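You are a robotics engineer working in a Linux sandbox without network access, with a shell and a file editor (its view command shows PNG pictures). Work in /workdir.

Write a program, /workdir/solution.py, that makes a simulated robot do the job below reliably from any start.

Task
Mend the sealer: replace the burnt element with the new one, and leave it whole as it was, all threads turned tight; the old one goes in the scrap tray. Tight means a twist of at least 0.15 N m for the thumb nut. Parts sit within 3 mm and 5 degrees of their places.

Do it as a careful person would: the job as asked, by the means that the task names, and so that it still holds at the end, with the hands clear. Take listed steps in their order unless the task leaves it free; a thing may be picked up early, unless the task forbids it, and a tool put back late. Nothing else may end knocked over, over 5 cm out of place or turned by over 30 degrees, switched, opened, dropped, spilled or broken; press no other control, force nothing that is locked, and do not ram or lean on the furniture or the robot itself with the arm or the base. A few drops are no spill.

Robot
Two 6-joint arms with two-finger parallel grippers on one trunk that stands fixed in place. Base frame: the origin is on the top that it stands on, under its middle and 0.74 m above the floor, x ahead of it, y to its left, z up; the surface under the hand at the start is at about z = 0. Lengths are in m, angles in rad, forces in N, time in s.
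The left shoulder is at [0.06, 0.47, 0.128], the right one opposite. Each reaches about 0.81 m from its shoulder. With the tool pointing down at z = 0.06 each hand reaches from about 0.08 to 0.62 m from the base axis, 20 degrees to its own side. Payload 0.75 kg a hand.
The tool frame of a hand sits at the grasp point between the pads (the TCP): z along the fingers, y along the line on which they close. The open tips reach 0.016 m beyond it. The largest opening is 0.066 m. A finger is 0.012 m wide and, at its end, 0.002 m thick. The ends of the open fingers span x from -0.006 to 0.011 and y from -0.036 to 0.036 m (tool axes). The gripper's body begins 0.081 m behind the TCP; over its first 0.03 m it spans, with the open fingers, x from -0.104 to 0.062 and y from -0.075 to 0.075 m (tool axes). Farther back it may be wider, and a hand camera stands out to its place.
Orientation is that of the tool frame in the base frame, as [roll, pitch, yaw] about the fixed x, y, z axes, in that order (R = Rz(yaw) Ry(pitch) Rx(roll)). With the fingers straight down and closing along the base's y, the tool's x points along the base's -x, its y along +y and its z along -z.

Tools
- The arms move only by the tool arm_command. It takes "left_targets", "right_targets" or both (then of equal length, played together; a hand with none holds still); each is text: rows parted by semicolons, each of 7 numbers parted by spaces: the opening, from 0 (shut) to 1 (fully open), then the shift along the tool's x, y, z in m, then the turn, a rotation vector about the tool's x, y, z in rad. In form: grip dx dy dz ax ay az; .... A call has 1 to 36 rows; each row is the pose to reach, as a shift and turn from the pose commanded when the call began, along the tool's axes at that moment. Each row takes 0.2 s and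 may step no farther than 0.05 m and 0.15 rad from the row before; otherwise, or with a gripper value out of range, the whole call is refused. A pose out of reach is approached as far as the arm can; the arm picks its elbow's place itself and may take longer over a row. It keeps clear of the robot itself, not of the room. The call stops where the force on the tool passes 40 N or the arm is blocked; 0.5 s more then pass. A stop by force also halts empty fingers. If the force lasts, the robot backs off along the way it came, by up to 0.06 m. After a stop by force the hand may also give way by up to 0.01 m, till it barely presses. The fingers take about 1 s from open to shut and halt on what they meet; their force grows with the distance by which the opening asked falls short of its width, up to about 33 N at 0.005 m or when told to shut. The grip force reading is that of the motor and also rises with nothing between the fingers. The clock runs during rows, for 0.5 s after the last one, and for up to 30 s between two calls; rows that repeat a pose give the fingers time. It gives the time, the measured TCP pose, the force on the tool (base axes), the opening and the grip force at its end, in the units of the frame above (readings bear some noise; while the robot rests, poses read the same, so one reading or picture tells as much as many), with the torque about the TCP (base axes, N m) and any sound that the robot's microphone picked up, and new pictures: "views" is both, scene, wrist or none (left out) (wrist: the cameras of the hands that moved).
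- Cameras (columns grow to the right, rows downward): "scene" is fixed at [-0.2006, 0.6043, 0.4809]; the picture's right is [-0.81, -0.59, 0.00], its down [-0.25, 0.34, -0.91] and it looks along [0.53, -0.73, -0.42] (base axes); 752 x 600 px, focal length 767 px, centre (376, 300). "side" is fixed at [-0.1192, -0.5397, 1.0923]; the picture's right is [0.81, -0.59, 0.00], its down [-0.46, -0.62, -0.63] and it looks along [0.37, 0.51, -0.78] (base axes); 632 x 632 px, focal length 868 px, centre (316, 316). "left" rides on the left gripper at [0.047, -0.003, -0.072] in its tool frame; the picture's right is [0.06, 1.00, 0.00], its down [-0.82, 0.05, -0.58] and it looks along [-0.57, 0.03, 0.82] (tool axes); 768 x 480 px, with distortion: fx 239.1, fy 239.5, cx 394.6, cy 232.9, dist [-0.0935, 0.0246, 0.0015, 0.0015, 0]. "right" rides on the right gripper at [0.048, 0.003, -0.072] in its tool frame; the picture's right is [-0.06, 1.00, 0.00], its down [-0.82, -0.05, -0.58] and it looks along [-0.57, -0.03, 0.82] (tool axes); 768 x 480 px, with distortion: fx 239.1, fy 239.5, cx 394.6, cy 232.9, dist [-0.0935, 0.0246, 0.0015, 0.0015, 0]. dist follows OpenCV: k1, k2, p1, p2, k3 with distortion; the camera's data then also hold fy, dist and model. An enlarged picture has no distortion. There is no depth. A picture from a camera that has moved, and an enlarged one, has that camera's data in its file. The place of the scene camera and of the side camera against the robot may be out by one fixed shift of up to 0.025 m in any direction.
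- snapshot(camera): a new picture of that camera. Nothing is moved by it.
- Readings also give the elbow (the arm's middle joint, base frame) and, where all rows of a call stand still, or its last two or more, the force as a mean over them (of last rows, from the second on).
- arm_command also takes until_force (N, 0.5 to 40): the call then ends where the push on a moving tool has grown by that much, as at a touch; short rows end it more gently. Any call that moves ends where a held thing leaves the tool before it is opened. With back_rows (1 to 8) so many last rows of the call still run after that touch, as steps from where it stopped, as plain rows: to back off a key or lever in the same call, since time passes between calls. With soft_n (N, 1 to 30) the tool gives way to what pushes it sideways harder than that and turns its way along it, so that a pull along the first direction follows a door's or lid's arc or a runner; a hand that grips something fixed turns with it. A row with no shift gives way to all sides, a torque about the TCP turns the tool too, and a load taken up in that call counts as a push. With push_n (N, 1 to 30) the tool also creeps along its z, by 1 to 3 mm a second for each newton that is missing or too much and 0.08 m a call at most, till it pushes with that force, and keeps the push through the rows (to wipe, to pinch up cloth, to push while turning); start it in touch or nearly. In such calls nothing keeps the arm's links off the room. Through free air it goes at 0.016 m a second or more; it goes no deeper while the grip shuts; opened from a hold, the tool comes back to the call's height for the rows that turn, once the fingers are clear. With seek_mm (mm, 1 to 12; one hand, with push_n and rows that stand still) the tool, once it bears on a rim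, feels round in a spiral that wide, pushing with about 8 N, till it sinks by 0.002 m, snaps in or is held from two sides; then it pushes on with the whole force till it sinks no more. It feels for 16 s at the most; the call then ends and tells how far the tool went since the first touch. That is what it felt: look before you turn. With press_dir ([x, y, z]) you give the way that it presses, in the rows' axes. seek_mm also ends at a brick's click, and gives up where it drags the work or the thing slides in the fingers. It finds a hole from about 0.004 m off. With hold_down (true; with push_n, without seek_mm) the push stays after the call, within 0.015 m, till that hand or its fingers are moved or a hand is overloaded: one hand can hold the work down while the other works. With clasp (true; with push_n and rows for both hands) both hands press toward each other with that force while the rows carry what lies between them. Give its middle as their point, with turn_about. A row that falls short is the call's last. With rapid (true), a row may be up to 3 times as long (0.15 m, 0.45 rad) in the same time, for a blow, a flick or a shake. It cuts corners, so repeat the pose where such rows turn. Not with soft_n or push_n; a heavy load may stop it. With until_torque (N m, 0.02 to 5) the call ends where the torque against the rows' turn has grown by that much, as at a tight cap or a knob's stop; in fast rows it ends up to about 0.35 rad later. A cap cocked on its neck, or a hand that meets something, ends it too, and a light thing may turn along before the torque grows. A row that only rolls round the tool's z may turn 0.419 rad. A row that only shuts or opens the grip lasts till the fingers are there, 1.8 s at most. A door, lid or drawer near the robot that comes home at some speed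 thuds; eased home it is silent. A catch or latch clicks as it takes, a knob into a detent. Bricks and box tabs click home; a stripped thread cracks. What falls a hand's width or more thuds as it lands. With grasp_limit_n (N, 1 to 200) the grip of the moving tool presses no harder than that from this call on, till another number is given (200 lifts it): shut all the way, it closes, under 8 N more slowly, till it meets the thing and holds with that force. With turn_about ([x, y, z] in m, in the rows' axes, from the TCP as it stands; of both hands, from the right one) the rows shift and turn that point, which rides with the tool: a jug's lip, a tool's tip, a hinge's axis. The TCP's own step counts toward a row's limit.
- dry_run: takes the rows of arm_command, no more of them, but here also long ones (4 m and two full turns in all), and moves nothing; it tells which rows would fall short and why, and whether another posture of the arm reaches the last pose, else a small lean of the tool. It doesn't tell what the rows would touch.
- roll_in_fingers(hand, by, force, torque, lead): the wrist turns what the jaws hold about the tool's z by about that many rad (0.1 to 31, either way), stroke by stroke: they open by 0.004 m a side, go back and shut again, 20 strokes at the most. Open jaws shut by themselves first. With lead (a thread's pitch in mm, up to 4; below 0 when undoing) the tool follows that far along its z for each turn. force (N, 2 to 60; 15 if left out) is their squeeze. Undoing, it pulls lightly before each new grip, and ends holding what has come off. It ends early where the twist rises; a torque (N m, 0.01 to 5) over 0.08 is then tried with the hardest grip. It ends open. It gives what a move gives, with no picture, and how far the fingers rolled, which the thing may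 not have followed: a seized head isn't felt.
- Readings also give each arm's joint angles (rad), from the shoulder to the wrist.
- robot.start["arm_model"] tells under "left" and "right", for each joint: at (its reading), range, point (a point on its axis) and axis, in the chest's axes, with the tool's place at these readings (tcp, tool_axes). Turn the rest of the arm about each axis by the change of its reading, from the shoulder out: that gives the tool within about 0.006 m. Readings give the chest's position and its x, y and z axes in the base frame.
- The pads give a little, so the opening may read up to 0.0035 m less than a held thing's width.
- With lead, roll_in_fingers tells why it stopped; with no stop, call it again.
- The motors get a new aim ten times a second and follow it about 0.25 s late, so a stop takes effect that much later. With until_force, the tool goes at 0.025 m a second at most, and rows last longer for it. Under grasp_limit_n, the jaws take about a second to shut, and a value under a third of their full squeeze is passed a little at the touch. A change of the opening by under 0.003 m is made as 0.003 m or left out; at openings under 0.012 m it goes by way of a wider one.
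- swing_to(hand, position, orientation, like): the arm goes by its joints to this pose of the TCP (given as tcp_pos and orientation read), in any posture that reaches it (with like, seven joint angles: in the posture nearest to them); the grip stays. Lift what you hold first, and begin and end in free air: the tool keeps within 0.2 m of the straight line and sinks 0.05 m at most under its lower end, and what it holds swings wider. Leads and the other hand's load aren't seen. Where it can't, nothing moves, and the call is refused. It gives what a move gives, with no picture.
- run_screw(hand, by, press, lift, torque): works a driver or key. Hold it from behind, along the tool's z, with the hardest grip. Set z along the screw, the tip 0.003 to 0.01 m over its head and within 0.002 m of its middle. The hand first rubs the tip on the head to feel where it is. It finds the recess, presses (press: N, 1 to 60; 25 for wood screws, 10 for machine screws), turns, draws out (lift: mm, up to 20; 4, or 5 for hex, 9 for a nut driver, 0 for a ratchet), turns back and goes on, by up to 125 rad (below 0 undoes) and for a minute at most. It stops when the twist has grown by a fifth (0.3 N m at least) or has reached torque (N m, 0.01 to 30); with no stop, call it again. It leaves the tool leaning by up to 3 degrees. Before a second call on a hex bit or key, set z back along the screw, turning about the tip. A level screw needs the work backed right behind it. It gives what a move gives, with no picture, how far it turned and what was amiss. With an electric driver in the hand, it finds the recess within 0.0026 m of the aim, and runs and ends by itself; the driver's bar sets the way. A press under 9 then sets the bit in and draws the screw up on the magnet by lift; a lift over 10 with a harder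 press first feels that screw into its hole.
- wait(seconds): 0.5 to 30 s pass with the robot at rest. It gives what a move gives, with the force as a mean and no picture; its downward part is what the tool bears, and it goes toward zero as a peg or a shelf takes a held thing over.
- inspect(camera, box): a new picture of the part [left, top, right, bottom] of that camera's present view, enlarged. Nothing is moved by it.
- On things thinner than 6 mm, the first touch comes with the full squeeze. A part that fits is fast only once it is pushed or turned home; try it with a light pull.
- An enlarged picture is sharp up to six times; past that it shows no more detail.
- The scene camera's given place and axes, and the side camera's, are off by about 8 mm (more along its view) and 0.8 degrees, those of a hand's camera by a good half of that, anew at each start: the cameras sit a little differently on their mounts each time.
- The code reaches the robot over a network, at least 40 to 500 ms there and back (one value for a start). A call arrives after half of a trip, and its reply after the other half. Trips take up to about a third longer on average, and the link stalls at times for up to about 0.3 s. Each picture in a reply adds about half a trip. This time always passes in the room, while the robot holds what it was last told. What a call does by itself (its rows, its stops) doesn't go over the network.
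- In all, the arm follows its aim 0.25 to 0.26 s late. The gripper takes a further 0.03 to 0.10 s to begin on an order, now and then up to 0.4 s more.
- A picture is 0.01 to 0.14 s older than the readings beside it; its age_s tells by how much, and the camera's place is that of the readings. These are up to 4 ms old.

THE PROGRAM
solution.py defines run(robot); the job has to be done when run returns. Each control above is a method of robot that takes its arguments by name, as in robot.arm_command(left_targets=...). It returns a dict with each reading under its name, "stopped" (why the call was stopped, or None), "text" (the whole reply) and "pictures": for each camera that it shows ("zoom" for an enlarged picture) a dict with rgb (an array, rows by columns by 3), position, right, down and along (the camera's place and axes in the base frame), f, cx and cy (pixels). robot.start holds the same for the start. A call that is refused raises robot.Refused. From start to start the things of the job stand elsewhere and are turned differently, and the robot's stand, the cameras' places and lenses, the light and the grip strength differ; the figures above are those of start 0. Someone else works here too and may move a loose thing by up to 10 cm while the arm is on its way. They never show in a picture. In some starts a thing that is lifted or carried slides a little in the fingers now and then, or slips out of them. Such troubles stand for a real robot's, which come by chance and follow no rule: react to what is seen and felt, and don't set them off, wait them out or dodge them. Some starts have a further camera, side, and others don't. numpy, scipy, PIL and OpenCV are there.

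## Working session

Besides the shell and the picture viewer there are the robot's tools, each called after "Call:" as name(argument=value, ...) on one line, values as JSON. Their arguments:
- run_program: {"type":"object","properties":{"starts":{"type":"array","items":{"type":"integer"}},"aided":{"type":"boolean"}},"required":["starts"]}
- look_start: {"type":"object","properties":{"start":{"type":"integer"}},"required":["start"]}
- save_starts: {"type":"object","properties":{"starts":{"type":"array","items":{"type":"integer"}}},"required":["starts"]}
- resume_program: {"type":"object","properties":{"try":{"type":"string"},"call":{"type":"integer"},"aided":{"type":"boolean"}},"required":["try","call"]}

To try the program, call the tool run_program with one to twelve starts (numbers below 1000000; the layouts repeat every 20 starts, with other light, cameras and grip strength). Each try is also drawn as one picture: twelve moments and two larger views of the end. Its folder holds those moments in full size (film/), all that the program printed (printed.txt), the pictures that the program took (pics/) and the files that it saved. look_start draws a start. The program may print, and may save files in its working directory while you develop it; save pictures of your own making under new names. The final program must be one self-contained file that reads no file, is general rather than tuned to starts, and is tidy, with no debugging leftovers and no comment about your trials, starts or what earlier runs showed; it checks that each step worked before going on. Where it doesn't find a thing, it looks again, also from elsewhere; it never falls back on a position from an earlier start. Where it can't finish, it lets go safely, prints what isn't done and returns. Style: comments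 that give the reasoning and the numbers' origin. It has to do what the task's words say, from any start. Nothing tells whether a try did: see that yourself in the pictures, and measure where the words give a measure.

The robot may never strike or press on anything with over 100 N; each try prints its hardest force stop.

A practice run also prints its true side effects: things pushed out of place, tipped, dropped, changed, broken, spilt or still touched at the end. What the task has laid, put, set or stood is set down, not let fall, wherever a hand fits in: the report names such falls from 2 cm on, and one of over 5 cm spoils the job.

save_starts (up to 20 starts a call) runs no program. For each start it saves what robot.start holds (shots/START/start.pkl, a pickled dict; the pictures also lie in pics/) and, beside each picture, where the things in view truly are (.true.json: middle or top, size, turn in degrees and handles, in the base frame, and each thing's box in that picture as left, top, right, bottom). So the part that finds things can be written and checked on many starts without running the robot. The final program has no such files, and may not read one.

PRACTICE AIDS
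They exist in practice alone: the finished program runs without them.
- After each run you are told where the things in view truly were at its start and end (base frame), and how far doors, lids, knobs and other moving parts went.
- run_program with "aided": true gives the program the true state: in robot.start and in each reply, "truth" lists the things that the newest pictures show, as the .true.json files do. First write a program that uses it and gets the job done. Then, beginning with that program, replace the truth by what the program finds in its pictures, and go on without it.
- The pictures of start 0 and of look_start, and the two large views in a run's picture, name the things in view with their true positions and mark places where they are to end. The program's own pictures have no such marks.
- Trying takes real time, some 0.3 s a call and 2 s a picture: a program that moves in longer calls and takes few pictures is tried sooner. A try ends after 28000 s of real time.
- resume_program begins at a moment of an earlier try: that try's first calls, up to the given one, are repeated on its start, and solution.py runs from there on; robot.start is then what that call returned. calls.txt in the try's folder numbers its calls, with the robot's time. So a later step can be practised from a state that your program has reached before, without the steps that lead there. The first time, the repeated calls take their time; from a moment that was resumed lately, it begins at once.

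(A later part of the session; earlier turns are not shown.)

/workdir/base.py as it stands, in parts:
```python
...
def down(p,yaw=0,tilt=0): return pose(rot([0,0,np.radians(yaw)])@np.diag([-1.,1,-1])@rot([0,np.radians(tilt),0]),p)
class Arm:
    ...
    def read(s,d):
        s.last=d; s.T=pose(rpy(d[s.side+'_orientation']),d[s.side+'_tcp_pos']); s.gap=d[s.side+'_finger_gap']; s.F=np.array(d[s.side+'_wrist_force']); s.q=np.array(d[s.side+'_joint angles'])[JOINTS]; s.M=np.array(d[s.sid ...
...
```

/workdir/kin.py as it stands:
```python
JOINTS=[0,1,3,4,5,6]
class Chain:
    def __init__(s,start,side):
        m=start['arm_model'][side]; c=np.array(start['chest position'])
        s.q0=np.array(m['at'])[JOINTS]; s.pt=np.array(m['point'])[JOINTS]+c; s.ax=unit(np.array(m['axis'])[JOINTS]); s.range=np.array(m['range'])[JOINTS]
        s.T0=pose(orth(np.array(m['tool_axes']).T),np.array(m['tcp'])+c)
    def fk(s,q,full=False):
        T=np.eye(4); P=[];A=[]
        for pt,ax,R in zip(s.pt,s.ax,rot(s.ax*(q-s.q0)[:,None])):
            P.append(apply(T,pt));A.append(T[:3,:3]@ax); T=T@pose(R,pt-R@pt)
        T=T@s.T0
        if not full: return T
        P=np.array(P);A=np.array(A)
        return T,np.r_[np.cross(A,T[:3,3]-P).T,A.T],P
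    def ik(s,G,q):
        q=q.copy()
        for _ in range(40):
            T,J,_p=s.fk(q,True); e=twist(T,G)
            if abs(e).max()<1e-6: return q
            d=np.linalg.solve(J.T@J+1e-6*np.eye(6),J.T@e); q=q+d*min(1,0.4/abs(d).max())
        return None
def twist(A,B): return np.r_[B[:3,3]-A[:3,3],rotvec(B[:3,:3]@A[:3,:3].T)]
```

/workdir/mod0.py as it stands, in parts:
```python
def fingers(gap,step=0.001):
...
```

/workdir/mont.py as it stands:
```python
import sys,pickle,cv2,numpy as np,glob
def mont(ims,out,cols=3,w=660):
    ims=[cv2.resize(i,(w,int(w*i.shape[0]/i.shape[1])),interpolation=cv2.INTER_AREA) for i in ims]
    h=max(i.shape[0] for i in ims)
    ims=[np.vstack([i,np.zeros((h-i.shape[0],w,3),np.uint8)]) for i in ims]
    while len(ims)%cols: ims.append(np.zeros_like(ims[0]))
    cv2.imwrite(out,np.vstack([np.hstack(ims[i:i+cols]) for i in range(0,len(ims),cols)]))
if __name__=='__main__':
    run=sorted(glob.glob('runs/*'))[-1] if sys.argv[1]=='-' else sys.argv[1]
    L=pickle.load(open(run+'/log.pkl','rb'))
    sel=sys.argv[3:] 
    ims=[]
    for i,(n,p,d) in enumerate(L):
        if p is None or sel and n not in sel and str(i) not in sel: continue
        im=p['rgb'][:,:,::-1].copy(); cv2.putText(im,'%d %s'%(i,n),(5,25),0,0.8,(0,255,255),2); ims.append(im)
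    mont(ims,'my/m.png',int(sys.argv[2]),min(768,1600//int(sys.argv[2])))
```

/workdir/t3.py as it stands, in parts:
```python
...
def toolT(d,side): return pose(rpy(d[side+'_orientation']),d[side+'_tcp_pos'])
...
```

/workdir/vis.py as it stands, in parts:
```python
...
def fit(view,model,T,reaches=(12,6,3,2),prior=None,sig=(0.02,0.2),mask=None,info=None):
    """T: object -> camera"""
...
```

View /workdir/my/m.png

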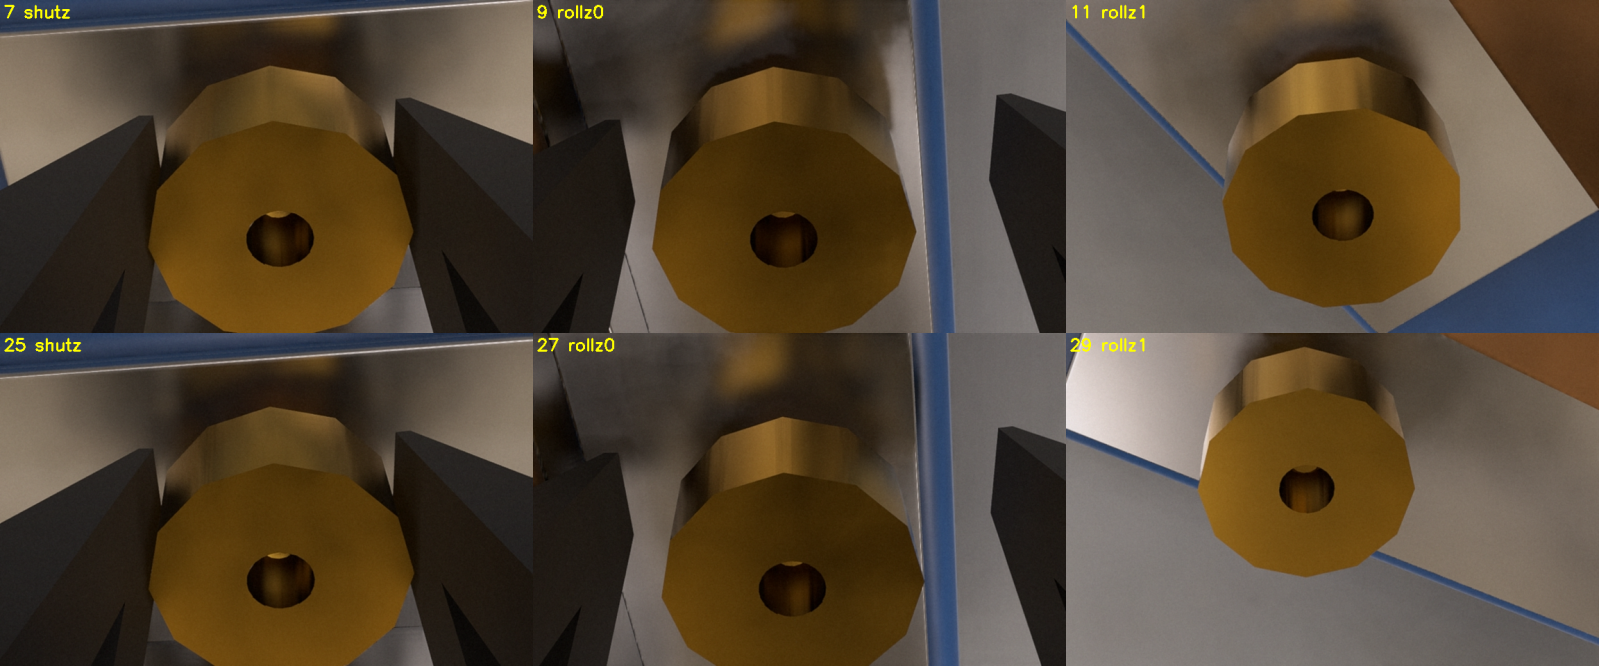

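```bash
cd /workdir; cat > t6.py <<'EOF'
from t1 import *
from t3 import toolT
exec(open('kin.py').read())
for run,st in (('runs/005_start6',6),):
    ch=Chain(pickle.load(open(f'shots/{st}/start.pkl','rb')),'right'); q0=None
    for i,(n,p,d) in enumerate(pickle.load(open(run+'/log.pkl','rb'))):
        q=np.array(d['right_joint angles'])[JOINTS]; Tm=toolT(d,'right'); qm=ch.ik(Tm,q)
        if q0 is None: q0=d['qc'].copy(); q0[0]-=.03
        if 13<i<45 or 59<i<75: print(n,'%4.0f'%((d['qc']-q0)[int(n[1])]*1e3),((q-q0)*1e3).round(0),((qm-q0)*1e3).round(1))
EOF
python3 t6.py
```

```text
j0    0 [ 6. -6. -2. -4.  2.  5.] [ 4.9 -5.9 -2.1 -4.7  1.7  5.3]
j1   30 [ 2. 17. -2. -1.  2.  2.] [ 2.2 17.7 -2.5 -0.7  1.8  2.8]
j1   24 [ 2. 19. -2. -4.  5.  2.] [ 1.7 19.5 -4.1 -3.4  7.1  2.6]
j1   18 [ 2. 19. -2. -4.  3.  2.] [ 1.8 19.1 -3.2 -4.8  4.8  3. ]
j1   12 [ 2. 19. -2. -4.  3.  2.] [ 1.6 18.4 -2.2 -4.3  3.5  2.7]
j1    6 [ 2. 19. -3. -4.  5.  2.] [ 1.7 18.7 -2.9 -4.8  4.9  2.9]
j1    0 [ 2. 19. -3. -6.  5.  2.] [ 1.6 18.2 -2.9 -5.7  4.9  3. ]
j1   -6 [ 1. 19. -3. -4.  2.  2.] [ 1.2 18.5 -3.6 -3.5  3.1  1.4]
j1  -30 [ 1.  1. -2. -4.  2.  2.] [ 2.   1.6 -2.4 -5.3  2.3  3.3]
j1  -24 [ 1.  1. -2. -4.  2.  2.] [ 1.8  0.8 -2.2 -4.4  1.1  3. ]
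j1  -18 [ 1. -0. -2. -4.  0.  2.] [ 0.9  0.2 -1.6 -2.5 -0.4  0.9]
j1  -12 [ 1. -0. -2. -4.  0.  2.] [ 1.7 -0.5 -0.9 -4.3 -1.4  2. ]
j1   -6 [ 1. -0. -2. -4. -2.  2.] [ 1.3 -0.2 -1.4 -3.8 -2.1  1.5]
j1    0 [ 1. -0. -2. -4. -2.  2.] [ 1.5 -0.3 -0.9 -3.8 -2.5  1.7]
j1    6 [ 1. -0. -2. -4.  2.  2.] [ 0.9  0.3 -1.5 -3.4  1.3  1.1]
j1    0 [ 1. -0. -2. -4.  2.  2.] [ 1.1  0.2 -1.  -3.4  0.9  1.3]
j2   50 [ 1. -0. 42. -4.  0.  2.] [ 1.  -0.7 42.8 -5.2 -0.4  2.4]
j2   40 [ 1. -0. 42. -4.  2.  2.] [ 0.3 -0.4 42.8 -3.5  0.2  1.3]
j2   30 [ 1. -0. 33. -4.  3.  2.] [ 1.1 -0.6 34.7 -5.2  3.1  2.3]
j2   20 [ 1.  1. 30. -6.  3.  2.] [ 1.   0.  30.9 -5.7  2.7  2.5]
j2   10 [ 1.  1. 16. -3.  3.  2.] [ 0.7  0.2 17.2 -2.1  2.4  0.6]
j2    0 [ 1.  1.  7. -3.  3.  2.] [ 0.   0.2  8.6 -1.7  3.4 -0.3]
j2  -10 [ 1.  1. -0. -6.  3.  2.] [ 0.5  1.  -0.5 -4.8  4.5  1. ]
j2  -50 [  1.   1. -45.  -3.   3.   2.] [  1.3   1.5 -46.9  -3.4   5.1   3. ]
j2  -40 [  1.   1. -45.  -3.   3.   2.] [  1.1   0.8 -45.9  -2.5   3.    2.7]
j2  -30 [  1.   1. -36.  -4.   2.   2.] [  0.8   1.2 -37.6  -3.9   3.7   2.7]
j2  -20 [  1.   1. -24.  -4.   0.   2.] [  1.    1.4 -25.   -4.7   1.6   1. ]
j2  -10 [  1.   1. -15.  -6.   0.   2.] [  0.9   0.1 -15.2  -5.2  -1.5   2.3]
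j2    0 [ 1.  1. -3. -3.  0.  2.] [ 0.9  0.8 -3.3 -2.9 -0.8  0.8]
j2   10 [ 1.  1.  5. -3.  0.  2.] [ 1.  -0.3  6.6 -3.  -0.4  3.1]
j2    0 [ 1.  1.  5. -3.  0.  2.] [ 1.  -0.2  7.1 -3.  -1.   3.1]
j4   50 [ 1.  1.  2. -6. 45.  2.] [ 0.   1.4  1.3 -5.3 45.6  0.1]
j4   40 [ 1.  1.  2. -6. 42.  2.] [ 0.   1.5  1.5 -5.3 43.1  1.1]
j4   30 [ 1.  1.  2. -6. 42.  2.] [-0.9  0.9  1.7 -4.4 41.8 -0.1]
j4   20 [ 1.  1.  2. -3. 26.  2.] [ 0.4  1.   1.4 -3.9 27.6  2.5]
j4   10 [ 1.  1.  2. -4. 15.  2.] [ 0.   0.5  1.7 -3.5 15.7 -0. ]
j4    0 [ 1.  1.  2. -4.  3.  2.] [-0.4  0.8  1.2 -3.9  5.7 -0.1]
j4  -10 [ 1.  1.  2. -6. -5.  2.] [ 0.6  1.   1.9 -6.6 -5.5  1.2]
j4  -50 [  1.   1.   2.  -6. -44.   2.] [  0.1   0.8   1.7  -6.5 -43.3   0.3]
j4  -40 [  1.   1.   2.  -6. -44.   2.] [ -0.2   0.7   1.9  -5.6 -42.9  -0.1]
j4  -30 [  1.   1.   2.  -3. -33.   2.] [ -0.   -0.    4.1  -2.5 -35.    1.8]
j4  -20 [  1.   1.   2.  -4. -23.   2.] [ -0.1   0.3   3.   -3.8 -22.7  -0.1]
j4  -10 [  1.   1.   4.  -4. -14.   2.] [  0.3   0.    3.7  -5.2 -13.7   1.8]
j4    0 [ 1.  1.  4. -6.  0.  2.] [ 0.2  0.6  2.8 -6.2 -0.2  1.7]
j4   10 [ 1.  1.  4. -3.  7.  2.] [ 0.4  1.1  1.7 -3.   7.6  2.5]
j4    0 [ 1.  1.  4. -3.  7.  2.] [-0.5  1.4  1.  -1.2  8.9  1.3]
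```

```bash
cd /workdir; mkdir -p src; cat > src/a_geom.py <<'EOF'
import itertools

import cv2
import numpy as np
from scipy.ndimage import gaussian_filter1d
from scipy.spatial.transform import Rotation

MM = 0.001
DEG = np.pi / 180
X, Y, Z = np.eye(3)


class Trouble(Exception):
    """A step did not work and cannot be put right."""


# ---------------------------------------------------------------------------------------------
# Poses (4 x 4 matrices)
# ---------------------------------------------------------------------------------------------

def rot(vector):
    return Rotation.from_rotvec(vector).as_matrix()


def rotvec(matrix):
    return Rotation.from_matrix(matrix).as_rotvec()


def pose(place=(0, 0, 0), axes=np.eye(3)):
    result = np.eye(4)
    result[:3, :3] = axes
    result[:3, 3] = place
    return result


def squared_up(axes):
    """The rotation nearest to three rounded axes, given as rows."""
    u, _, v = np.linalg.svd(np.array(axes, float).T)
    return u @ v


def inv(t):
    return pose(-t[:3, :3].T @ t[:3, 3], t[:3, :3].T)


def apply(t, points):
    return np.asarray(points, float) @ t[:3, :3].T + t[:3, 3]


def small(six):
    """The pose for a shift and a rotation vector."""
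    return pose(six[:3], rot(six[3:]))


def six(t):
    return np.r_[t[:3, 3], rotvec(t[:3, :3])]


def twist(a, b):
    """Shift and turn from pose a to pose b, along the axes of their common frame."""
    return np.r_[b[:3, 3] - a[:3, 3], rotvec(b[:3, :3] @ a[:3, :3].T)]


def raised(t, height):
    return pose(height * Z) @ t


def unit(v):
    return v / (np.linalg.norm(v, axis=-1, keepdims=True) + 1e-12)


def flat(place, yaw=0.0):
    """A level pose."""
    return pose(place, rot(yaw * Z))


def yaw_of(t):
    return np.arctan2(t[1, 0], t[0, 0])


def tilt_of(t):
    return np.arccos(np.clip(t[2, 2], -1, 1))


def downward(place, yaw=0.0, lean=0.0):
    """Tool pose with the fingers down. At yaw 0 they close along y and the camera looks toward +x;
    lean swings the fingertips away from the camera's side, about the line on which they close."""
    return pose(place, rot(yaw * Z) @ np.diag([-1.0, 1.0, -1.0]) @ rot(-lean * Y))


EOF
cat > src/b_vision.py <<'EOF'
# ---------------------------------------------------------------------------------------------
# Pictures, and fitting the edges of a known shape to them
# ---------------------------------------------------------------------------------------------

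class View:
    """One picture with its lens. `camera` is the camera's pose, at first as the robot gives it."""

    def __init__(self, picture):
        self.rgb = picture['rgb'].astype(np.float32)
        self.height, self.width = self.rgb.shape[:2]
        self.focal = np.array([picture['f'], picture.get('fy', picture['f'])])
        self.centre = np.array([picture['cx'], picture['cy']])
        self.dist = np.array(picture.get('dist', np.zeros(5)), float)
        self.camera = pose(picture['position'],
                           squared_up([picture['right'], picture['down'], picture['along']]))
        self.blocked = np.zeros((self.height, self.width), bool)

    def project(self, points):
        """Pixels of points given in the camera's frame."""
        z = np.maximum(points[..., 2], 1e-4)
        x, y = np.clip(points[..., 0] / z, -4, 4), np.clip(points[..., 1] / z, -4, 4)
        k1, k2, p1, p2, k3 = self.dist
        r = x * x + y * y
        gain = 1 + r * (k1 + r * (k2 + r * k3))
        return np.stack([x * gain + 2 * p1 * x * y + p2 * (r + 2 * x * x),
                         y * gain + p1 * (r + 2 * y * y) + 2 * p2 * x * y], -1) * self.focal + self.centre

    def pixels(self, points):
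        return self.project(apply(inv(self.camera), points))

    def rays(self, pixels):
        """Lines of sight through pixels, along the axes of the frame that the camera stands in."""
        lens = np.array([[self.focal[0], 0, self.centre[0]], [0, self.focal[1], self.centre[1]], [0, 0, 1]])
        xy = cv2.undistortPointsIter(np.asarray(pixels, float).reshape(-1, 1, 2), lens, self.dist,
                                     None, None, (cv2.TERM_CRITERIA_COUNT, 20, 0))[:, 0]
        return np.c_[xy, np.ones(len(xy))] @ self.camera[:3, :3].T

    def on_level(self, pixels, height):
        rays, eye = self.rays(pixels), self.camera[:3, 3]
        return eye + rays * ((height - eye[2]) / np.minimum(rays[:, 2], -1e-3))[:, None]

    def clear(self, pixels, margin=4):
        """Which pixels lie in the picture and are not behind the fingers."""
        u, v = np.moveaxis(np.round(pixels).astype(int), -1, 0)
        inside = (u >= margin) & (v >= margin) & (u < self.width - margin) & (v < self.height - margin)
        return inside & ~self.blocked[np.clip(v, 0, self.height - 1), np.clip(u, 0, self.width - 1)]

    def colours(self, pixels):
        grid = np.clip(pixels, -9, 9999).astype(np.float32)
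        return cv2.remap(self.rgb, grid[..., 0], grid[..., 1], cv2.INTER_LINEAR, borderMode=cv2.BORDER_REPLICATE)


# An edge is known by a quality that is greater inside the shape than outside. All are ratios, so
# that the brightness of the light drops out; the constants keep dark pixels' grain in check.

def blue(rgb):
    return (rgb[..., 2] - rgb[..., 0]) / (rgb.sum(-1) + 25)


def warm(rgb):
    return -blue(rgb)


def light(rgb):
    return 0.3 * np.log(rgb.sum(-1) + 30)


def dark(rgb):
    return -light(rgb)


def behind(points, eye, low, high):
    """Which points the box from low to high hides from the eye."""
    sight = np.where(abs(points - eye) < 1e-9, 1e-9, points - eye)
    a, b = (np.array(low) - eye) / sight, (np.array(high) - eye) / sight
    enter, leave = np.minimum(a, b).max(1), np.maximum(a, b).min(1)
    return (enter < leave) & (enter < 0.999) & (leave > 0)


class Edges:
    """Points along a shape's edges, each with the edge's direction, its outward side and its quality."""

    def __init__(self):
        self.points, self.along, self.outward = np.zeros((3, 0, 3))
        self.quality = np.zeros(0, object)
        self.names = np.zeros(0, object)  # DEV
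        self.name = ''  # DEV

    def add(self, points, along, outward, quality):
        self.points = np.r_[self.points, points]
        self.along = np.r_[self.along, np.broadcast_to(along, points.shape)]
        self.outward = np.r_[self.outward, np.broadcast_to(outward, points.shape)]
        self.quality = np.r_[self.quality, np.full(len(points), quality, object)]
        self.names = np.r_[self.names, np.full(len(points), self.name, object)]  # DEV

    def keep(self, which):
        self.points, self.along = self.points[which], self.along[which]
        self.outward, self.quality = self.outward[which], self.quality[which]
        self.names = self.names[which]  # DEV
        return self

    def line(self, a, b, outward, quality, step=3 * MM):
        a, b = np.array(a, float), np.array(b, float)
        count = max(2, int(np.linalg.norm(b - a) / step))
        self.add(a + (b - a) * (np.arange(count)[:, None] + 0.5) / count, unit(b - a), outward, quality)

    def circle(self, centre, radius, quality, count=16):
        angles = np.arange(count) * 2 * np.pi / count
        outward = np.c_[np.cos(angles), np.sin(angles), 0 * angles]
        self.add(np.array(centre) + radius * outward, np.cross(Z, outward), outward, quality)

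    def outline(self, low, high, radius, eye, quality, step=4 * MM, foot=True):
        """The outline, seen from the eye, of a box whose edges are rounded by the radius."""
        core = np.array([np.array(low) + radius, np.array(high) - radius])
        for axis, si, sj in itertools.product(range(3), (0, 1), (0, 1)):
            i, j = (axis + 1) % 3, (axis + 2) % 3
            corner = np.zeros(3)
            corner[[i, j]] = 2 * si - 1, 2 * sj - 1
            a = np.where(corner > 0, core[1], core[0])
            facing = corner * (eye - a) > radius
            if facing[i] == facing[j] or (corner[2] < 0 and not foot):
                continue
            sight = (eye - a) * abs(corner)
            sine = radius / np.linalg.norm(sight)
            normal = np.cross(np.eye(3)[axis], unit(sight))
            normal = normal * np.sign(normal @ corner) * np.sqrt(1 - sine ** 2) + unit(sight) * sine
            a = a + radius * normal
            self.name = self.name[:4] + ''.join('-.+'[int(c) + 1] for c in corner)  # DEV
            self.line(a, a + (core[1] - core[0]) * (1 - abs(corner)), normal, quality, step)


def find_edges(view, edges, to_camera, reach):
    """Search up to `reach` pixels to both sides of each edge point for a step in its quality.
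    Gives the pixels found, the edges' normals there, which points are in sight and which had a step."""
    points = apply(to_camera, edges.points)
    pixels = view.project(points)
    along = unit(view.project(points + 1e-4 * edges.along @ to_camera[:3, :3].T) - pixels)
    outward = view.project(points + 1e-4 * edges.outward @ to_camera[:3, :3].T) - pixels
    normal = np.c_[along[:, 1], -along[:, 0]]
    normal *= np.sign((outward * normal).sum(1))[:, None]
    offsets = np.arange(-reach - 2, reach + 2.01, 0.5)
    probes = pixels[:, None] + offsets[None, :, None] * normal[:, None]
    rgb = sum(view.colours(probes + k * along[:, None]) for k in (-1, 0, 1)) / 3
    value = np.zeros(rgb.shape[:2], np.float32)
    for quality in set(edges.quality):
        value[edges.quality == quality] = quality(rgb[edges.quality == quality])
    step = gaussian_filter1d(value[:, :-8] - value[:, 8:], 1.0, axis=1)
    # Of two like steps the one nearer to the expected place wins.
    score = np.where(view.clear(probes[:, 4:-4]), step * (1 - 0.4 * (offsets[4:-4] / reach) ** 2), -1)
    best, rows = score.argmax(1), np.arange(len(points))
    # The ratios shift a blurred edge toward its darker side; the change of colour itself does not.
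    window = best[:, None] + np.arange(9)
    near = rgb[rows[:, None], window]
    change = np.maximum((np.diff(near, axis=1) * (near[:, -1:] - near[:, :1])).sum(-1), 0) ** 2 + 1e-9
    offset = (change * (offsets[window[:, :-1]] + 0.25)).sum(1) / change.sum(1)
    in_sight = view.clear(pixels) & (points[:, 2] > 0.02)
    return pixels + offset[:, None] * normal, normal, in_sight, in_sight & (score[rows, best] > 0.03)


class Fit:
    """The pose of a shape that lays its edges on those in the pictures.

    shape(eye) gives the edges to be seen from a point in the shape's frame. The pose starts at
    `start` and is drawn toward `expected` as the covariance `spread` (shift and turn along the
    shape's own axes) says. The search narrows from `reach` pixels of a plain picture to two.
    `share` is the part of the edge points in sight that lie on an edge, `count` their number."""

    def __init__(self, views, shape, expected, spread, reach=8, start=None):
        self.pose = expected if start is None else start
        stiffness = np.linalg.inv(spread)
        reaches = [reach]
        while reaches[-1] > 1.5:
            reaches.append(reaches[-1] * 0.65)
        for reach in reaches + reaches[-1:]:
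            sightings = [self.sight(view, shape, reach) for view in views]
            for tolerance in (1.2, 0.8, 0.5, 0.35):
                slope, error, limit = self.errors(sightings, tolerance)
                # Errors along one edge go together, so a point counts as if good to 1.5 pixels only.
                weight = np.maximum(0, 1 - (error / limit) ** 2) ** 2 / (1.5 + 0.2 * reach) ** 2
                information = slope.T @ (slope * weight[:, None]) + stiffness
                pull = slope.T @ (weight * error) + stiffness @ six(inv(self.pose) @ expected)
                self.pose = self.pose @ small(np.linalg.solve(information, pull))
        self.spread = np.linalg.inv(information)
        self.count = int((abs(error) < limit).sum())
        self.share = self.count / max(1, sum(s[-1] for s in sightings))
        self.dev = sightings, error, limit, self.seen  # DEV

    def sight(self, view, shape, reach):
        zoom = max(1.0, view.focal[0] / 239) if view.close else 1.0
        edges = shape(apply(inv(self.pose), view.camera[:3, 3]))
        if len(edges.points) == 0:
            return view, edges.points, np.zeros((0, 2)), np.zeros((0, 2)), 1, zoom, 0
        reach = int(np.ceil(max(2, reach * zoom)))
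        found, normal, in_sight, stepped = find_edges(view, edges, inv(view.camera) @ self.pose, reach)
        self.seen = getattr(self, 'seen', {}); self.seen[id(view)] = (edges, in_sight, stepped)  # DEV
        return view, edges.points[stepped], found[stepped], normal[stepped], reach, zoom, in_sight.sum()

    def errors(self, sightings, tolerance):
        slopes, errors, limits = [], [], []
        for view, points, found, normal, reach, zoom, _ in sightings:
            to_camera = inv(view.camera) @ self.pose
            placed = apply(to_camera, points)
            pixels = view.project(placed)
            shift = np.stack([((view.project(placed + 1e-6 * axis) - pixels) * normal).sum(1) / 1e-6
                              for axis in to_camera[:3, :3].T], 1)
            slopes.append(np.c_[shift, np.cross(points, shift)])
            errors.append(((found - pixels) * normal).sum(1))
            limits.append(np.full(len(points), max(1.2 * np.sqrt(zoom), reach * tolerance)))
        return np.concatenate(slopes), np.concatenate(errors), np.concatenate(limits)


def spread_of(shift, turn):
    """A covariance from standard deviations; each is one number or three."""
    return np.diag(np.r_[np.broadcast_to(shift, 3), np.broadcast_to(turn, 3)] ** 2)


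EOF
sed -i "s/        self.blocked = np.zeros((self.height, self.width), bool)/&\n        self.close = False/" src/b_vision.py
cat > src/dev.py <<'EOF'
import pickle
np.set_printoptions(precision=4,suppress=True,linewidth=170)
LOG=[]
def keep(name,pic,d,**kw): LOG.append((name,pic,dict({k:v for k,v in d.items() if k not in ('pictures','text')},**kw)))
def dump(): pickle.dump(LOG,open('log.pkl','wb'))
def mm(v): return '['+' '.join('%.1f'%x for x in np.ravel(v)*1e3)+']'
def dg(v): return '['+' '.join('%.1f'%x for x in np.degrees(np.ravel(v)))+']'
def ps(t): return mm(t[:3,3])+dg(rotvec(t[:3,:3]))
def tl(t): return mm(t[:3,3])+dg(t[:2,2])
def overlay(fit,view,im=None,scale=1):
    if im is None: im=cv2.resize(view.rgb[:,:,::-1].astype(np.uint8),None,fx=scale,fy=scale,interpolation=cv2.INTER_CUBIC)
    sightings,error,limit,seen=fit.dev; k=0
    for s in sightings:
        n=len(s[1])
        if s[0] is view and id(view) in seen:
            edges,ins,st=seen[id(view)]; inl=np.zeros(len(ins),bool); inl[np.where(st)[0]]=(abs(error)<limit)[k:k+n]
            for p,o,i in zip(view.pixels(apply(fit.pose,edges.points)),ins,inl):
                if o: cv2.circle(im,tuple(((p+.5)*scale*8-4).astype(int)),8,(0,255,0) if i else (0,0,255),-1,cv2.LINE_AA,3)
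        k+=n
    return im
def residuals(fit):
    sightings,error,limit,seen=fit.dev; names=np.concatenate([seen[id(s[0])][0].names[seen[id(s[0])][2]] for s in sightings])
    return ' '.join('%s %.1f'%(k,np.median(error[names==k])) for k in sorted(set(names)))
EOF
cat > t7.py <<'EOF'
exec(open('src/a_geom.py').read()+open('src/b_vision.py').read()+open('src/dev.py').read())
from mont import mont
L=pickle.load(open('runs/003_start3/log.pkl','rb'))
ims=[]
for n,p,d in L:
    if n in('g0.4','g0.2','v6'):
        v=View(p); tool=pose(d['right_tcp_pos'],Rotation.from_euler('xyz',d['right_orientation']).as_matrix())
        v.camera=pose([.0031,-.0032,.0053])@inv(tool)@v.camera; g=d['right_finger_gap']/2
        im=v.rgb[:,:,::-1].astype(np.uint8).copy()
        for s in(-1,1):
          for H in ([[.0087,0,.016],[-.0014,0,.016],[.0087,.0016,.016],[-.0014,.0016,.016],[.0156,.018,-.020],[.015,.003,-.02],[-.028,.0068,-.06],[-.028,.03,-.06],[.023,.007,-.06],[.023,.03,-.06]],
                    [[.016,.007,-.022],[.016,.03,-.022],[.022,.007,-.06],[.022,.05,-.06],[.02,.04,-.035],[-.028,.007,-.06],[-.028,.05,-.06]]):
            P=(np.array(H)+[0,g,0])*[1,s,1]
            cv2.polylines(im,[cv2.convexHull(v.pixels(P).astype(np.int32))],True,(0,255,0))
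        ims.append(im)
mont(ims,'my/m.png',2,768)
EOF
python3 t7.py
```

```text
(no output)
```

View /workdir/my/m.png

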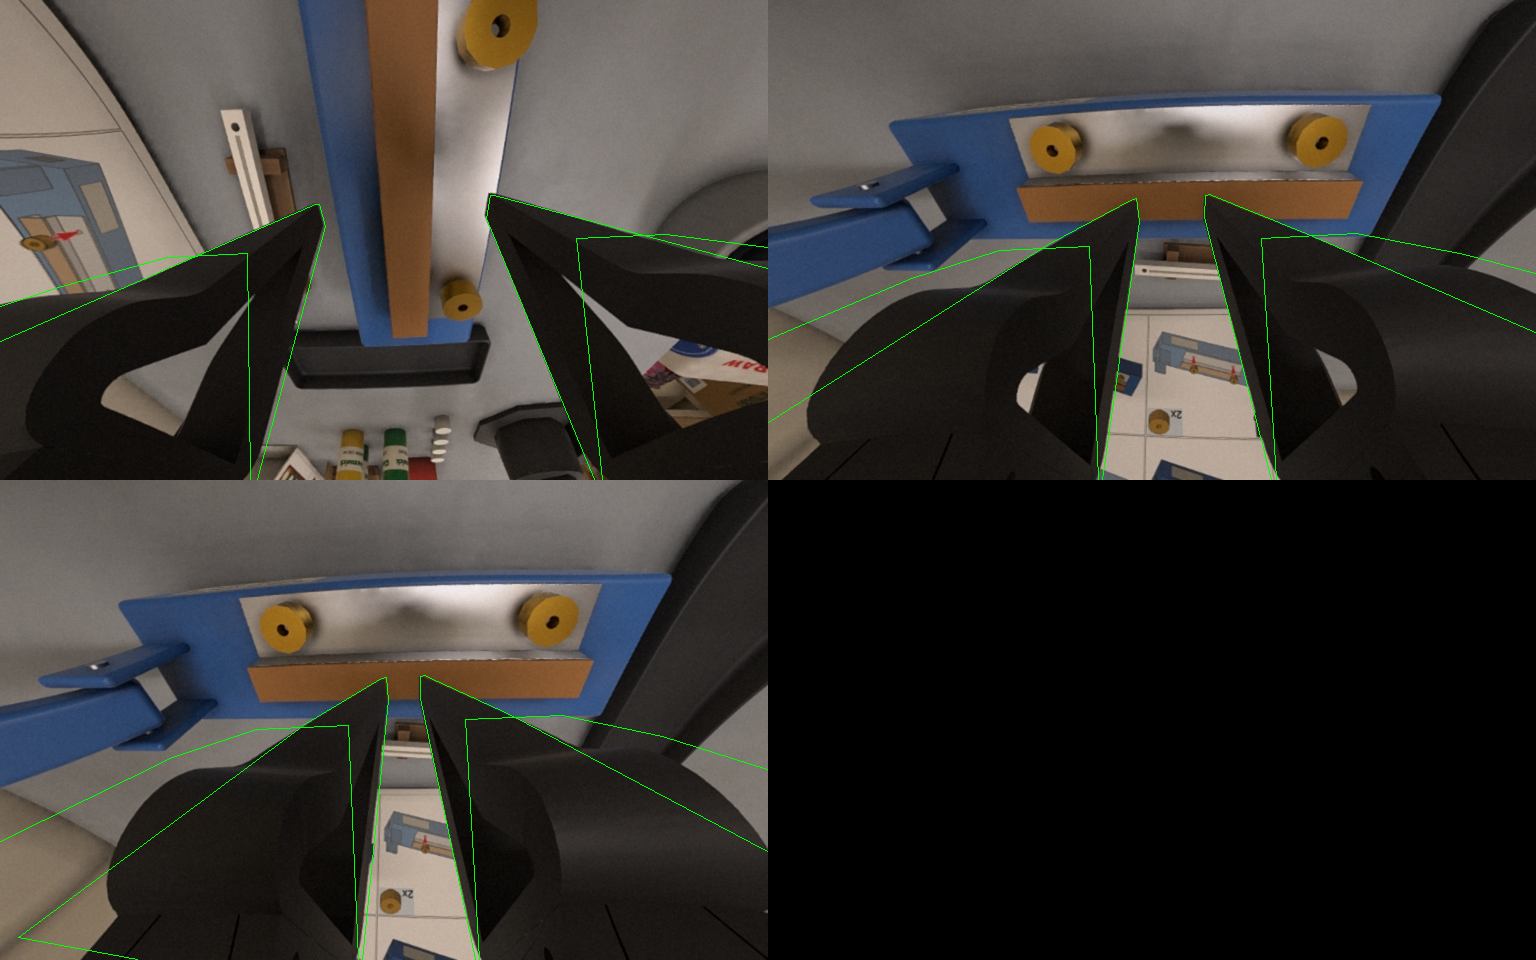

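```bash
cd /workdir; cat > src/c_shapes.py <<'EOF'
# ---------------------------------------------------------------------------------------------
# The shapes.
# ---------------------------------------------------------------------------------------------

BODY = ([-54 * MM, -193 * MM, 4 * MM], [42 * MM, 143 * MM, 58 * MM])
DECK = 58 * MM
STUDS = [np.array([-34 * MM, side * 70 * MM, 0]) for side in (-1, 1)]
NUT_RADIUS, NUT_KNOB, NUT_HEIGHT, NUT_BORE = 13 * MM, 12 * MM, 18 * MM, 3.3 * MM
TIP = 16 * MM
TIP_CORNERS = np.array([[8.7, -0.3, 16], [-1.35, -0.3, 16], [8.7, 1.26, 16]]) * MM
FINGER_HULLS = [np.array(h) * MM for h in (
    [[8.7, 0, 16], [-1.4, 0, 16], [8.7, 1.6, 16], [15.6, 18, -20], [-28, 6.8, -60], [-28, 30, -60], [23, 30, -60]],
    [[16, 7, -27], [16, 30, -27], [22, 7, -60], [22, 50, -60], [20, 40, -39], [-28, 7, -60], [-28, 50, -60]])]


def finger_edges(gap):
    edges = Edges()
    for side in (-1, 1):
        mirror = np.array([1, side, 1])
        front, back, outer = TIP_CORNERS + gap / 2 * Y
        for a, b, outward in ((front, back, [0, -1, 0.3]),
                              (outer, outer + np.array([4.87, 11.43, -25]) * MM, [0.3, 1, 0.3]),
                              (back, back + np.array([-8.88, 2.49, -25]) * MM, [-0.3, -1, 0])):
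            edges.line(a * mirror, b * mirror, outward * mirror, dark, 0.7 * MM)
    return edges


def sealer_edges(eye, cover=True):
    edges = Edges()
    edges.name = 'body'  # DEV
    edges.outline(*BODY, 5 * MM, eye, blue, foot=False)
    if cover:
        z, w, l = .077, .012, .102
        edges.name = 'top+x'; edges.line([w,-l,z],[w,l,z],X,warm)
        edges.name = 'top+y'; edges.line([-w,l,z],[w,l,z],Y,warm)
        edges.name = 'top-y'; edges.line([-w,-l,z],[w,-l,z],-Y,warm)
        z = .0605
        edges.name = 'fl-x'; edges.line([-.05,-l,z],[-.05,l,z],-X,warm)
        edges.name = 'fl+y'; edges.line([-.05,l,z],[-w,l,z],Y,warm)
        edges.name = 'fl-y'; edges.line([-.05,-l,z],[-w,-l,z],-Y,warm)
    return edges


def nut_edges(eye):
    """A thumb nut, from the middle of its top: a twelve-sided knob with a dark bore."""
    edges = Edges()
    angles = np.arange(13) * np.pi / 6
    corners = NUT_RADIUS * np.c_[np.cos(angles), np.sin(angles), 0 * angles]
    for a, b in zip(corners, corners[1:]):
        outward = unit(a + b)
        edges.name = 'top%d' % ((eye - a) @ outward > 0)  # DEV
        edges.line(a, b, outward, warm, 1.1 * MM)
    edges.name = 'bore'  # DEV
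    edges.circle((0, 0, 0), NUT_BORE, dark, 24)
    return edges


EOF
cat > src/d_hand.py <<'EOF'
# ---------------------------------------------------------------------------------------------
# An arm: its kinematics, what its readings are worth, and how to bring it somewhere exactly
# ---------------------------------------------------------------------------------------------

JOINTS = [0, 1, 3, 4, 5, 6]  # of the seven listed, the third does not move
SHOULDER, ROLL = 1, 5
FULL_GAP = 66 * MM


class Chain:
    """An arm's kinematics in the base frame, from robot.start['arm_model']."""

    def __init__(self, start, side):
        model, chest = start['arm_model'][side], np.array(start['chest position'])
        self.zero = np.array(model['at'])[JOINTS]
        self.points = np.array(model['point'])[JOINTS] + chest
        self.axes = unit(np.array(model['axis'])[JOINTS])
        self.range = np.array(model['range'])[JOINTS]
        self.tool = pose(np.array(model['tcp']) + chest, squared_up(model['tool_axes']))

    def solve(self, q):
        """The tool's pose, and a point and the direction of each joint's axis."""
        t, points, axes = np.eye(4), [], []
        for point, axis, turn in zip(self.points, self.axes, rot(self.axes * (q - self.zero)[:, None])):
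            points.append(apply(t, point))
            axes.append(t[:3, :3] @ axis)
            t = t @ pose(point - turn @ point, turn)
        return t @ self.tool, np.array(points), np.array(axes)

    def forward(self, q):
        return self.solve(q)[0]

    def jacobian(self, q, about=(0, 0, 0)):
        tool, points, axes = self.solve(q)
        return np.r_[np.cross(axes, apply(tool, about) - points).T, axes.T]

    def inverse(self, goal, q):
        """The joint angles near q that give the pose, or None."""
        for _ in range(40):
            error = twist(self.forward(q), goal)
            if abs(error).max() < 1e-6:
                return q
            jacobian = self.jacobian(q)
            step = np.linalg.solve(jacobian.T @ jacobian + 1e-6 * np.eye(6), jacobian.T @ error)
            q = q + step * min(1, 0.4 / abs(step).max())
        return None

    def weight(self, q):
        """About what torque (N m) the arm's weight puts on each joint: 8 N at each link's middle."""
        tool, points, axes = self.solve(q)
        links = {1: points[1] + points[2], 2: points[2] + points[4], 4: points[4] + tool[:3, 3]}
        return np.array([sum(axes[j] @ np.cross(ends / 2 - points[j], -8 * Z)
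                             for k, ends in links.items() if k >= j) for j in range(6)])


class Hand:
    """One arm with its gripper and camera. Poses given to it and by it are true poses in the sealer's frame.

    The readings are off by up to a centimetre and some degrees. A Kalman filter learns why from every
    sight of the sealer; its state is the joints' offsets (6), their sag under weight (6), the error in the
    sealer's place (6), and the error in the camera's seat about the fingertips (6)."""

    # How far a joint is left from its command when it last moved up, and when it last moved down (rad).
    LAG = np.array([[-3, -8, -7, -8, -4, -3], [4, 26, 6, 1, 5, 5]]) * 1e-3
    SCATTER = np.array([1.5, 3, 2.5, 2, 2, 2.5]) * 1e-3

    def __init__(self, robot, side, sealer):
        self.robot, self.side = robot, side
        self.chain = Chain(robot.start, side)
        self.take(robot.start)
        self.commanded, self.opening = self.read, 1.0
        self.mount = inv(self.read) @ View(robot.start['pictures'][side]).camera
        self.from_base = inv(sealer)
        self.lag = self.LAG.copy()
        self.state = np.zeros(24)
        self.doubt = np.diag(np.r_[[0.035] * 6, 0, 0.004, 0.006, 0.01, 0.01, 0,
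                                   0.02, 0.02, 0.002, 0.004, 0.004, 0.03, [0.0003] * 3, [0.01] * 3] ** 2)
        self.seen_at = self.q

    # -- what the arm knows of itself --

    def take(self, reply):
        self.reply = reply
        self.read = pose(reply[self.side + '_tcp_pos'],
                         Rotation.from_euler('xyz', reply[self.side + '_orientation']).as_matrix())
        coarse = np.array(reply[self.side + '_joint angles'])[JOINTS]
        fine = self.chain.inverse(self.read, coarse)
        self.q = coarse if fine is None else fine
        self.gap = reply[self.side + '_finger_gap']
        self.force = np.array(reply[self.side + '_wrist_force'])
        self.twist = -reply[self.side + '_ft_torque'][2]

    def tool_at(self, q, state=None):
        state = self.state if state is None else state
        bent = q + state[:6] + state[6:12] * self.chain.weight(q)
        return small(state[12:18]) @ self.from_base @ self.chain.forward(bent)

    def seat(self, state=None):
        state = self.state if state is None else state
        return pose(TIP * Z) @ small(state[18:]) @ pose(-TIP * Z) @ self.mount

    @property
    def tool(self):
        return self.tool_at(self.q)

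    @property
    def place(self):
        return self.tool[:3, 3]

    def joints_for(self, goal):
        """The joint readings at which the tool truly has this pose, or None if it is out of reach."""
        wanted = inv(small(self.state[12:18]) @ self.from_base) @ goal
        # Start from the usual posture, turned toward the goal, so that the elbow stays up.
        seed = self.chain.zero.copy()
        tool, points, axes = self.chain.solve(seed)
        old, new = tool[:3, 3] - points[0], wanted[:3, 3] - points[0]
        seed[0] += axes[0, 2] * (np.arctan2(new[1], new[0]) - np.arctan2(old[1], old[0]))
        seed[ROLL] += axes[ROLL] @ twist(self.chain.forward(seed), wanted)[3:]
        bent = self.chain.inverse(wanted, seed)
        if bent is None:
            return None
        q = bent - self.state[:6]
        q = q - self.state[6:12] * self.chain.weight(q - self.state[6:12] * self.chain.weight(q))
        q[ROLL] = (q[ROLL] + np.pi) % (2 * np.pi) - np.pi
        return q if (q > self.chain.range[:, 0]).all() and (q < self.chain.range[:, 1]).all() else None

    def must_reach(self, goal):
        q = self.joints_for(goal)
        if q is None:
            raise Trouble(f'the {self.side} hand cannot reach where it has to go')
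        return q

    # -- looking --

    def view(self, around=None, width=200):
        """A picture from the hand's camera: the whole, or `width` pixels of it round a point, enlarged."""
        if around is None:
            reply = self.reply if self.side in self.reply.get('pictures', {}) else self.robot.snapshot(camera=self.side)
            picture = reply['pictures'][self.side]
            self.reply = {}
        else:
            whole = View(self.robot.start['pictures'][self.side])
            whole.camera = self.tool @ self.seat()
            half = np.array([width, width * whole.height / whole.width]) / 2
            middle = np.clip(whole.pixels(np.array(around)), half, np.array([whole.width, whole.height]) - half)
            box = [int(v) for v in np.r_[middle - half, middle + half]]
            picture = self.robot.inspect(camera=self.side, box=box)['pictures']['zoom']
        view = View(picture)
        view.close, view.camera = True, self.tool @ self.seat()
        blocked = np.zeros(view.blocked.shape, np.uint8)
        for hull, side in itertools.product(FINGER_HULLS, (-1, 1)):
            corners = view.project(apply(inv(self.seat()), (hull + self.gap / 2 * Y) * [1, side, 1]))
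            cv2.fillConvexPoly(blocked, cv2.convexHull(corners.astype(np.int32)), 1)
        rim = int(view.focal[0] / 239 * 2 + 1) * 2 + 1
        view.blocked = cv2.dilate(blocked, np.ones((rim, rim), np.uint8)) > 0
        view.picture = picture  # DEV
        return view

    def find_fingers(self):
        """Find where the camera sits against the fingertips: it differs by millimetres at each start."""
        view = self.view(apply(self.tool, [0, 0, 0.005]), 280)
        view.blocked[:] = False
        fit = Fit([view], lambda eye: finger_edges(self.gap), self.tool, spread_of(6 * MM, 0.005), 22)
        print('fingers', self.side, ps(inv(self.tool) @ fit.pose), '%.2f' % fit.share)  # DEV
        if fit.share > 0.85:
            self.mount = inv(fit.pose) @ view.camera
        return fit.share > 0.85

    def learn(self, view, shape):
        """Find the sealer in a view just taken, and learn from it where the hand truly is."""
        def camera(state):
            return self.tool_at(self.q, state) @ self.seat(state)

        # What the state leaves out grows with the way that the arm has come since its last look.
        drift = 0.001 + 0.004 * min(1, np.linalg.norm(self.q - self.seen_at))
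        self.doubt[:6, :6] += np.diag(np.array([0.5, 0.5, 0.7, 1, 1, 1]) * drift) ** 2
        view.camera = camera(self.state)
        slope = np.stack([six(view.camera @ inv(camera(self.state + 1e-5 * e))) / 1e-5 for e in np.eye(24)], 1)
        spread = slope @ self.doubt @ slope.T
        reach = np.clip(3 * np.sqrt(np.trace(spread[:3, :3])) * 239 / view.camera[2, 3], 6, 30)
        fit = Fit([view], shape, np.eye(4), spread, reach)
        old = self.place  # DEV
        good = fit.share > 0.5 and fit.count > 25
        if good:
            gain = self.doubt @ slope.T @ np.linalg.inv(spread)
            self.state = self.state + gain @ six(fit.pose)
            self.doubt = self.doubt - gain @ (spread - fit.spread) @ gain.T
            view.camera, self.seen_at = camera(self.state), self.q
        self.note = 'share %.2f n %d reach %.0f moved %s' % (fit.share, fit.count, reach, mm(self.place - old))  # DEV
        self.fit = fit  # DEV
        return good

    # -- moving --

    def send(self, poses, opening=None, **options):
        """Play commanded poses (as the robot reads them), a row each."""
        self.opening = self.opening if opening is None else opening
        while poses:
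            rows = [np.round(six(inv(self.commanded) @ p), 6) for p in poses[:36]]
            text = '; '.join(' '.join(f'{v:.6f}' for v in (self.opening, *row)) for row in rows)
            poses = poses[36:]
            reply = self.robot.arm_command(**{self.side + '_targets': text}, **options)
            self.take(reply)
            self.commanded = self.commanded @ small(rows[-1])
            if reply['stopped']:
                print('STOP', reply['stopped'])  # DEV
                self.commanded = self.read
                return False
        return True

    @property
    def command(self):
        """The commanded pose as joint angles."""
        q = self.chain.inverse(self.commanded, self.q)
        return self.q if q is None else q

    def path(self, a, b, step=30 * MM, turn=0.12):
        """Poses from one set of joint angles to another: the tool goes straight, the wrist turns as the joints do."""
        first, last = self.chain.forward(a), self.chain.forward(b)
        count = int(np.ceil(max(np.linalg.norm(last[:3, 3] - first[:3, 3]) / step,
                                np.linalg.norm((self.chain.jacobian(a) @ (b - a))[3:]) / turn,
                                np.linalg.norm((self.chain.jacobian(b) @ (b - a))[3:]) / turn, 1)))
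        return [pose(first[:3, 3] * (1 - u) + last[:3, 3] * u, self.chain.forward(a * (1 - u) + b * u)[:3, :3])
                for u in np.arange(1, count + 1) / count]

    def ahead(self, q, start):
        """The command that leaves the joints at q when they come from start: beyond q by their friction."""
        way = np.clip((q - start) / 0.004, -1, 1)
        return q - self.lag.mean(0) + way * (self.lag[1] - self.lag[0]) / 2

    def move(self, *goals, step=30 * MM, opening=None, **options):
        """Go in straight lines through true poses."""
        poses, command, q = [], self.command, self.q
        for goal in goals:
            start, q = q, self.must_reach(goal)
            # It is the end of the way that sets the side from which a joint arrives.
            before = self.chain.inverse(self.path(q, start, 10 * MM)[0], q)
            target = self.ahead(q, start if before is None else q + 3 * (before - q))
            poses += self.path(command, target, step)
            command = target
        return self.send(poses + poses[-1:], opening, **options)

    def grip(self, gap, **options):
        """Set the fingers to a gap while the joints rest in the middle of their friction."""
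        return self.send([self.commanded], min(1.0, gap / FULL_GAP), **options)

    def settle(self, goal, tolerance, about=(0, 0, 0), tries=4):
        """Bring the tool to a pose within the tolerance (shift and turn of the point `about`, in the sealer's axes).

        A joint sticks until its command is several milliradians off and then jumps, so it cannot take a small step.
        The joints that help most back off and come in again, while the others stay stuck where they are."""
        wanted = self.must_reach(goal)
        for _ in range(tries):
            q = self.q
            slope = np.kron(np.eye(2), self.from_base[:3, :3]) @ self.chain.jacobian(q, about) / np.array(tolerance)[:, None]
            error = slope @ (wanted - q)
            if np.linalg.norm(error) < 1:
                return True
            options = []
            for moving in itertools.product((False, True), repeat=6):
                if any(moving):
                    moving, change = np.array(moving), np.zeros(6)
                    change[moving] = np.linalg.lstsq(slope[:, moving], error, rcond=None)[0]
                    cost = np.sum((error - slope @ change) ** 2) + np.sum((slope * self.SCATTER * moving) ** 2)
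                    options.append((cost, moving, change))
            _, moving, change = min(options, key=lambda option: option[0])
            way = np.where(change < 0, -1, 1) * moving
            run_up = np.maximum(0, 0.008 - abs(change)) * (abs(change) < 0.005)
            lag = np.where(way > 0, self.lag[0], self.lag[1])
            rest = q - self.lag.mean(0)
            away = np.where(moving & (run_up > 0), q - way * run_up - np.where(way > 0, self.lag[1], self.lag[0]), rest)
            there = np.where(moving, q + change - lag, rest)
            between = np.where(moving, there - way * 0.004, rest)
            poses = self.path(self.command, away) + [self.chain.forward(away)] + self.path(away, between)
            self.send(poses + [self.chain.forward(there)] * 2)
            for joint in np.flatnonzero(moving):
                side = int(way[joint] < 0)
                self.lag[side, joint] += 0.5 * np.clip(self.q[joint] - there[joint] - self.lag[side, joint], -0.006, 0.006)
            print('  settle %.1f' % np.linalg.norm(error), mm(change), 'miss', mm(self.q - q - change), '-> %.1f' % np.linalg.norm(slope @ (wanted - self.q)))  # DEV
        return np.linalg.norm(slope @ (wanted - self.q)) < 1

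    def roll(self, angle, rise=0.0, step=0.35, **options):
        """Turn the wrist alone to a joint angle."""
        command = self.command
        last = command.copy()
        last[ROLL] = angle
        count = max(1, int(np.ceil(abs(angle - command[ROLL]) / step)))
        return self.send([raised(self.chain.forward(command + (last - command) * u), rise * u)
                          for u in np.r_[np.arange(1, count + 1) / count, 1]], **options)


EOF
cat > build.sh <<'EOF'
#!/bin/sh
cat src/a_geom.py src/dev.py src/b_vision.py src/c_shapes.py src/d_hand.py "$@" > solution.py
EOF
cat > x1.py <<'EOF'
def look(h,name,cover=True):
    v=h.view(); h.learn(v,lambda e:sealer_edges(e,cover)); print(name,h.note,tl(h.tool),'gap',h.gap); keep(name,v.picture,{},camera=v.camera,tool=h.tool,gap=h.gap,q=h.q); return v
def zoom(h,name,at,w=140):
    v=h.view(at,w); keep(name,v.picture,{},camera=v.camera,tool=h.tool,gap=h.gap,q=h.q); return v
def see_nut(h,top):
    v=zoom(h,'nut',top)
    fits=[Fit([v],nut_edges,flat(top,a*DEG),spread_of([1*MM,1*MM,2*MM],[.01,.01,.2]),5) for a in (0,10,20)]
    f=max(fits,key=lambda f:f.share); print('   nut',ps(f.pose),'%.2f'%f.share,'in tool',mm(apply(inv(h.tool),f.pose[:3,3])),residuals(f)); return f.pose[:3,3]
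def run(robot):
    th={t['name']:t for t in robot.start['truth']}
    c=np.array(th['element cover']['centre']); S=pose([c[0]+.019,c[1],0])
    R=Hand(robot,'right',S); L=Hand(robot,'left',S)
    L.move(downward([-.1,.32,.25]))
    R.move(downward([-.15,0,.18])); R.find_fingers()
    R.move(downward([-.03,0,.16])); look(R,'first')
    tol=[.8*MM,.8*MM,2*MM,1.5*DEG,1.5*DEG,5*DEG]
    try:
      for stud in STUDS:
        top=stud+.079*Z
        R.move(downward(top+.05*Z,-90*DEG),opening=.55); look(R,'above')
        R.move(downward(top+.024*Z,-90*DEG)); look(R,'above')
        R.settle(downward(top+.024*Z,-90*DEG),tol); top=see_nut(R,top)
        R.move(downward(top+.008*Z,-90*DEG),step=4*MM)
        for k in range(12):
            R.settle(downward(top+.008*Z,-90*DEG),tol); look(R,'at')
            R.grip(0); q6=R.q[5]
            for a in (.05,.1,.2):
                if k==0: R.roll(q6-a); print('    twist',R.twist,R.q[5]-q6,-a)
            R.roll(-2.9,1*MM); look(R,'rolled'); top=see_nut(R,top)
            if k>2:
                z=R.place[2]; C=R.commanded; R.send([raised(C,h*MM) for h in (4,8,12,14,14)]); print('pull',mm(R.place[2]-z),R.force); top2=see_nut(R,top+(R.place[2]-z)*Z)
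                if top2[2]-top[2]>3*MM: break
                R.send([C,C])
            R.grip(.031); R.roll(q6)
        R.move(raised(R.tool,.04),step=5*MM); look(R,'lifted'); see_nut(R,apply(R.tool,[0,0,.008]))
        R.move(downward([-.03,stud[1],.13])); look(R,'lifted'); zoom(R,'stud',stud+.065*Z)
        spot=np.array([-.09,stud[1]*2.1,0])
        R.move(downward(spot+.13*Z),downward(spot+.045*Z)); look(R,'low')
        R.move(downward(spot+.024*Z),step=4*MM); look(R,'set'); R.grip(.045); R.move(downward(spot+.13*Z))
    finally: dump()
EOF
sh build.sh x1.py
```

```text
(no output)
```

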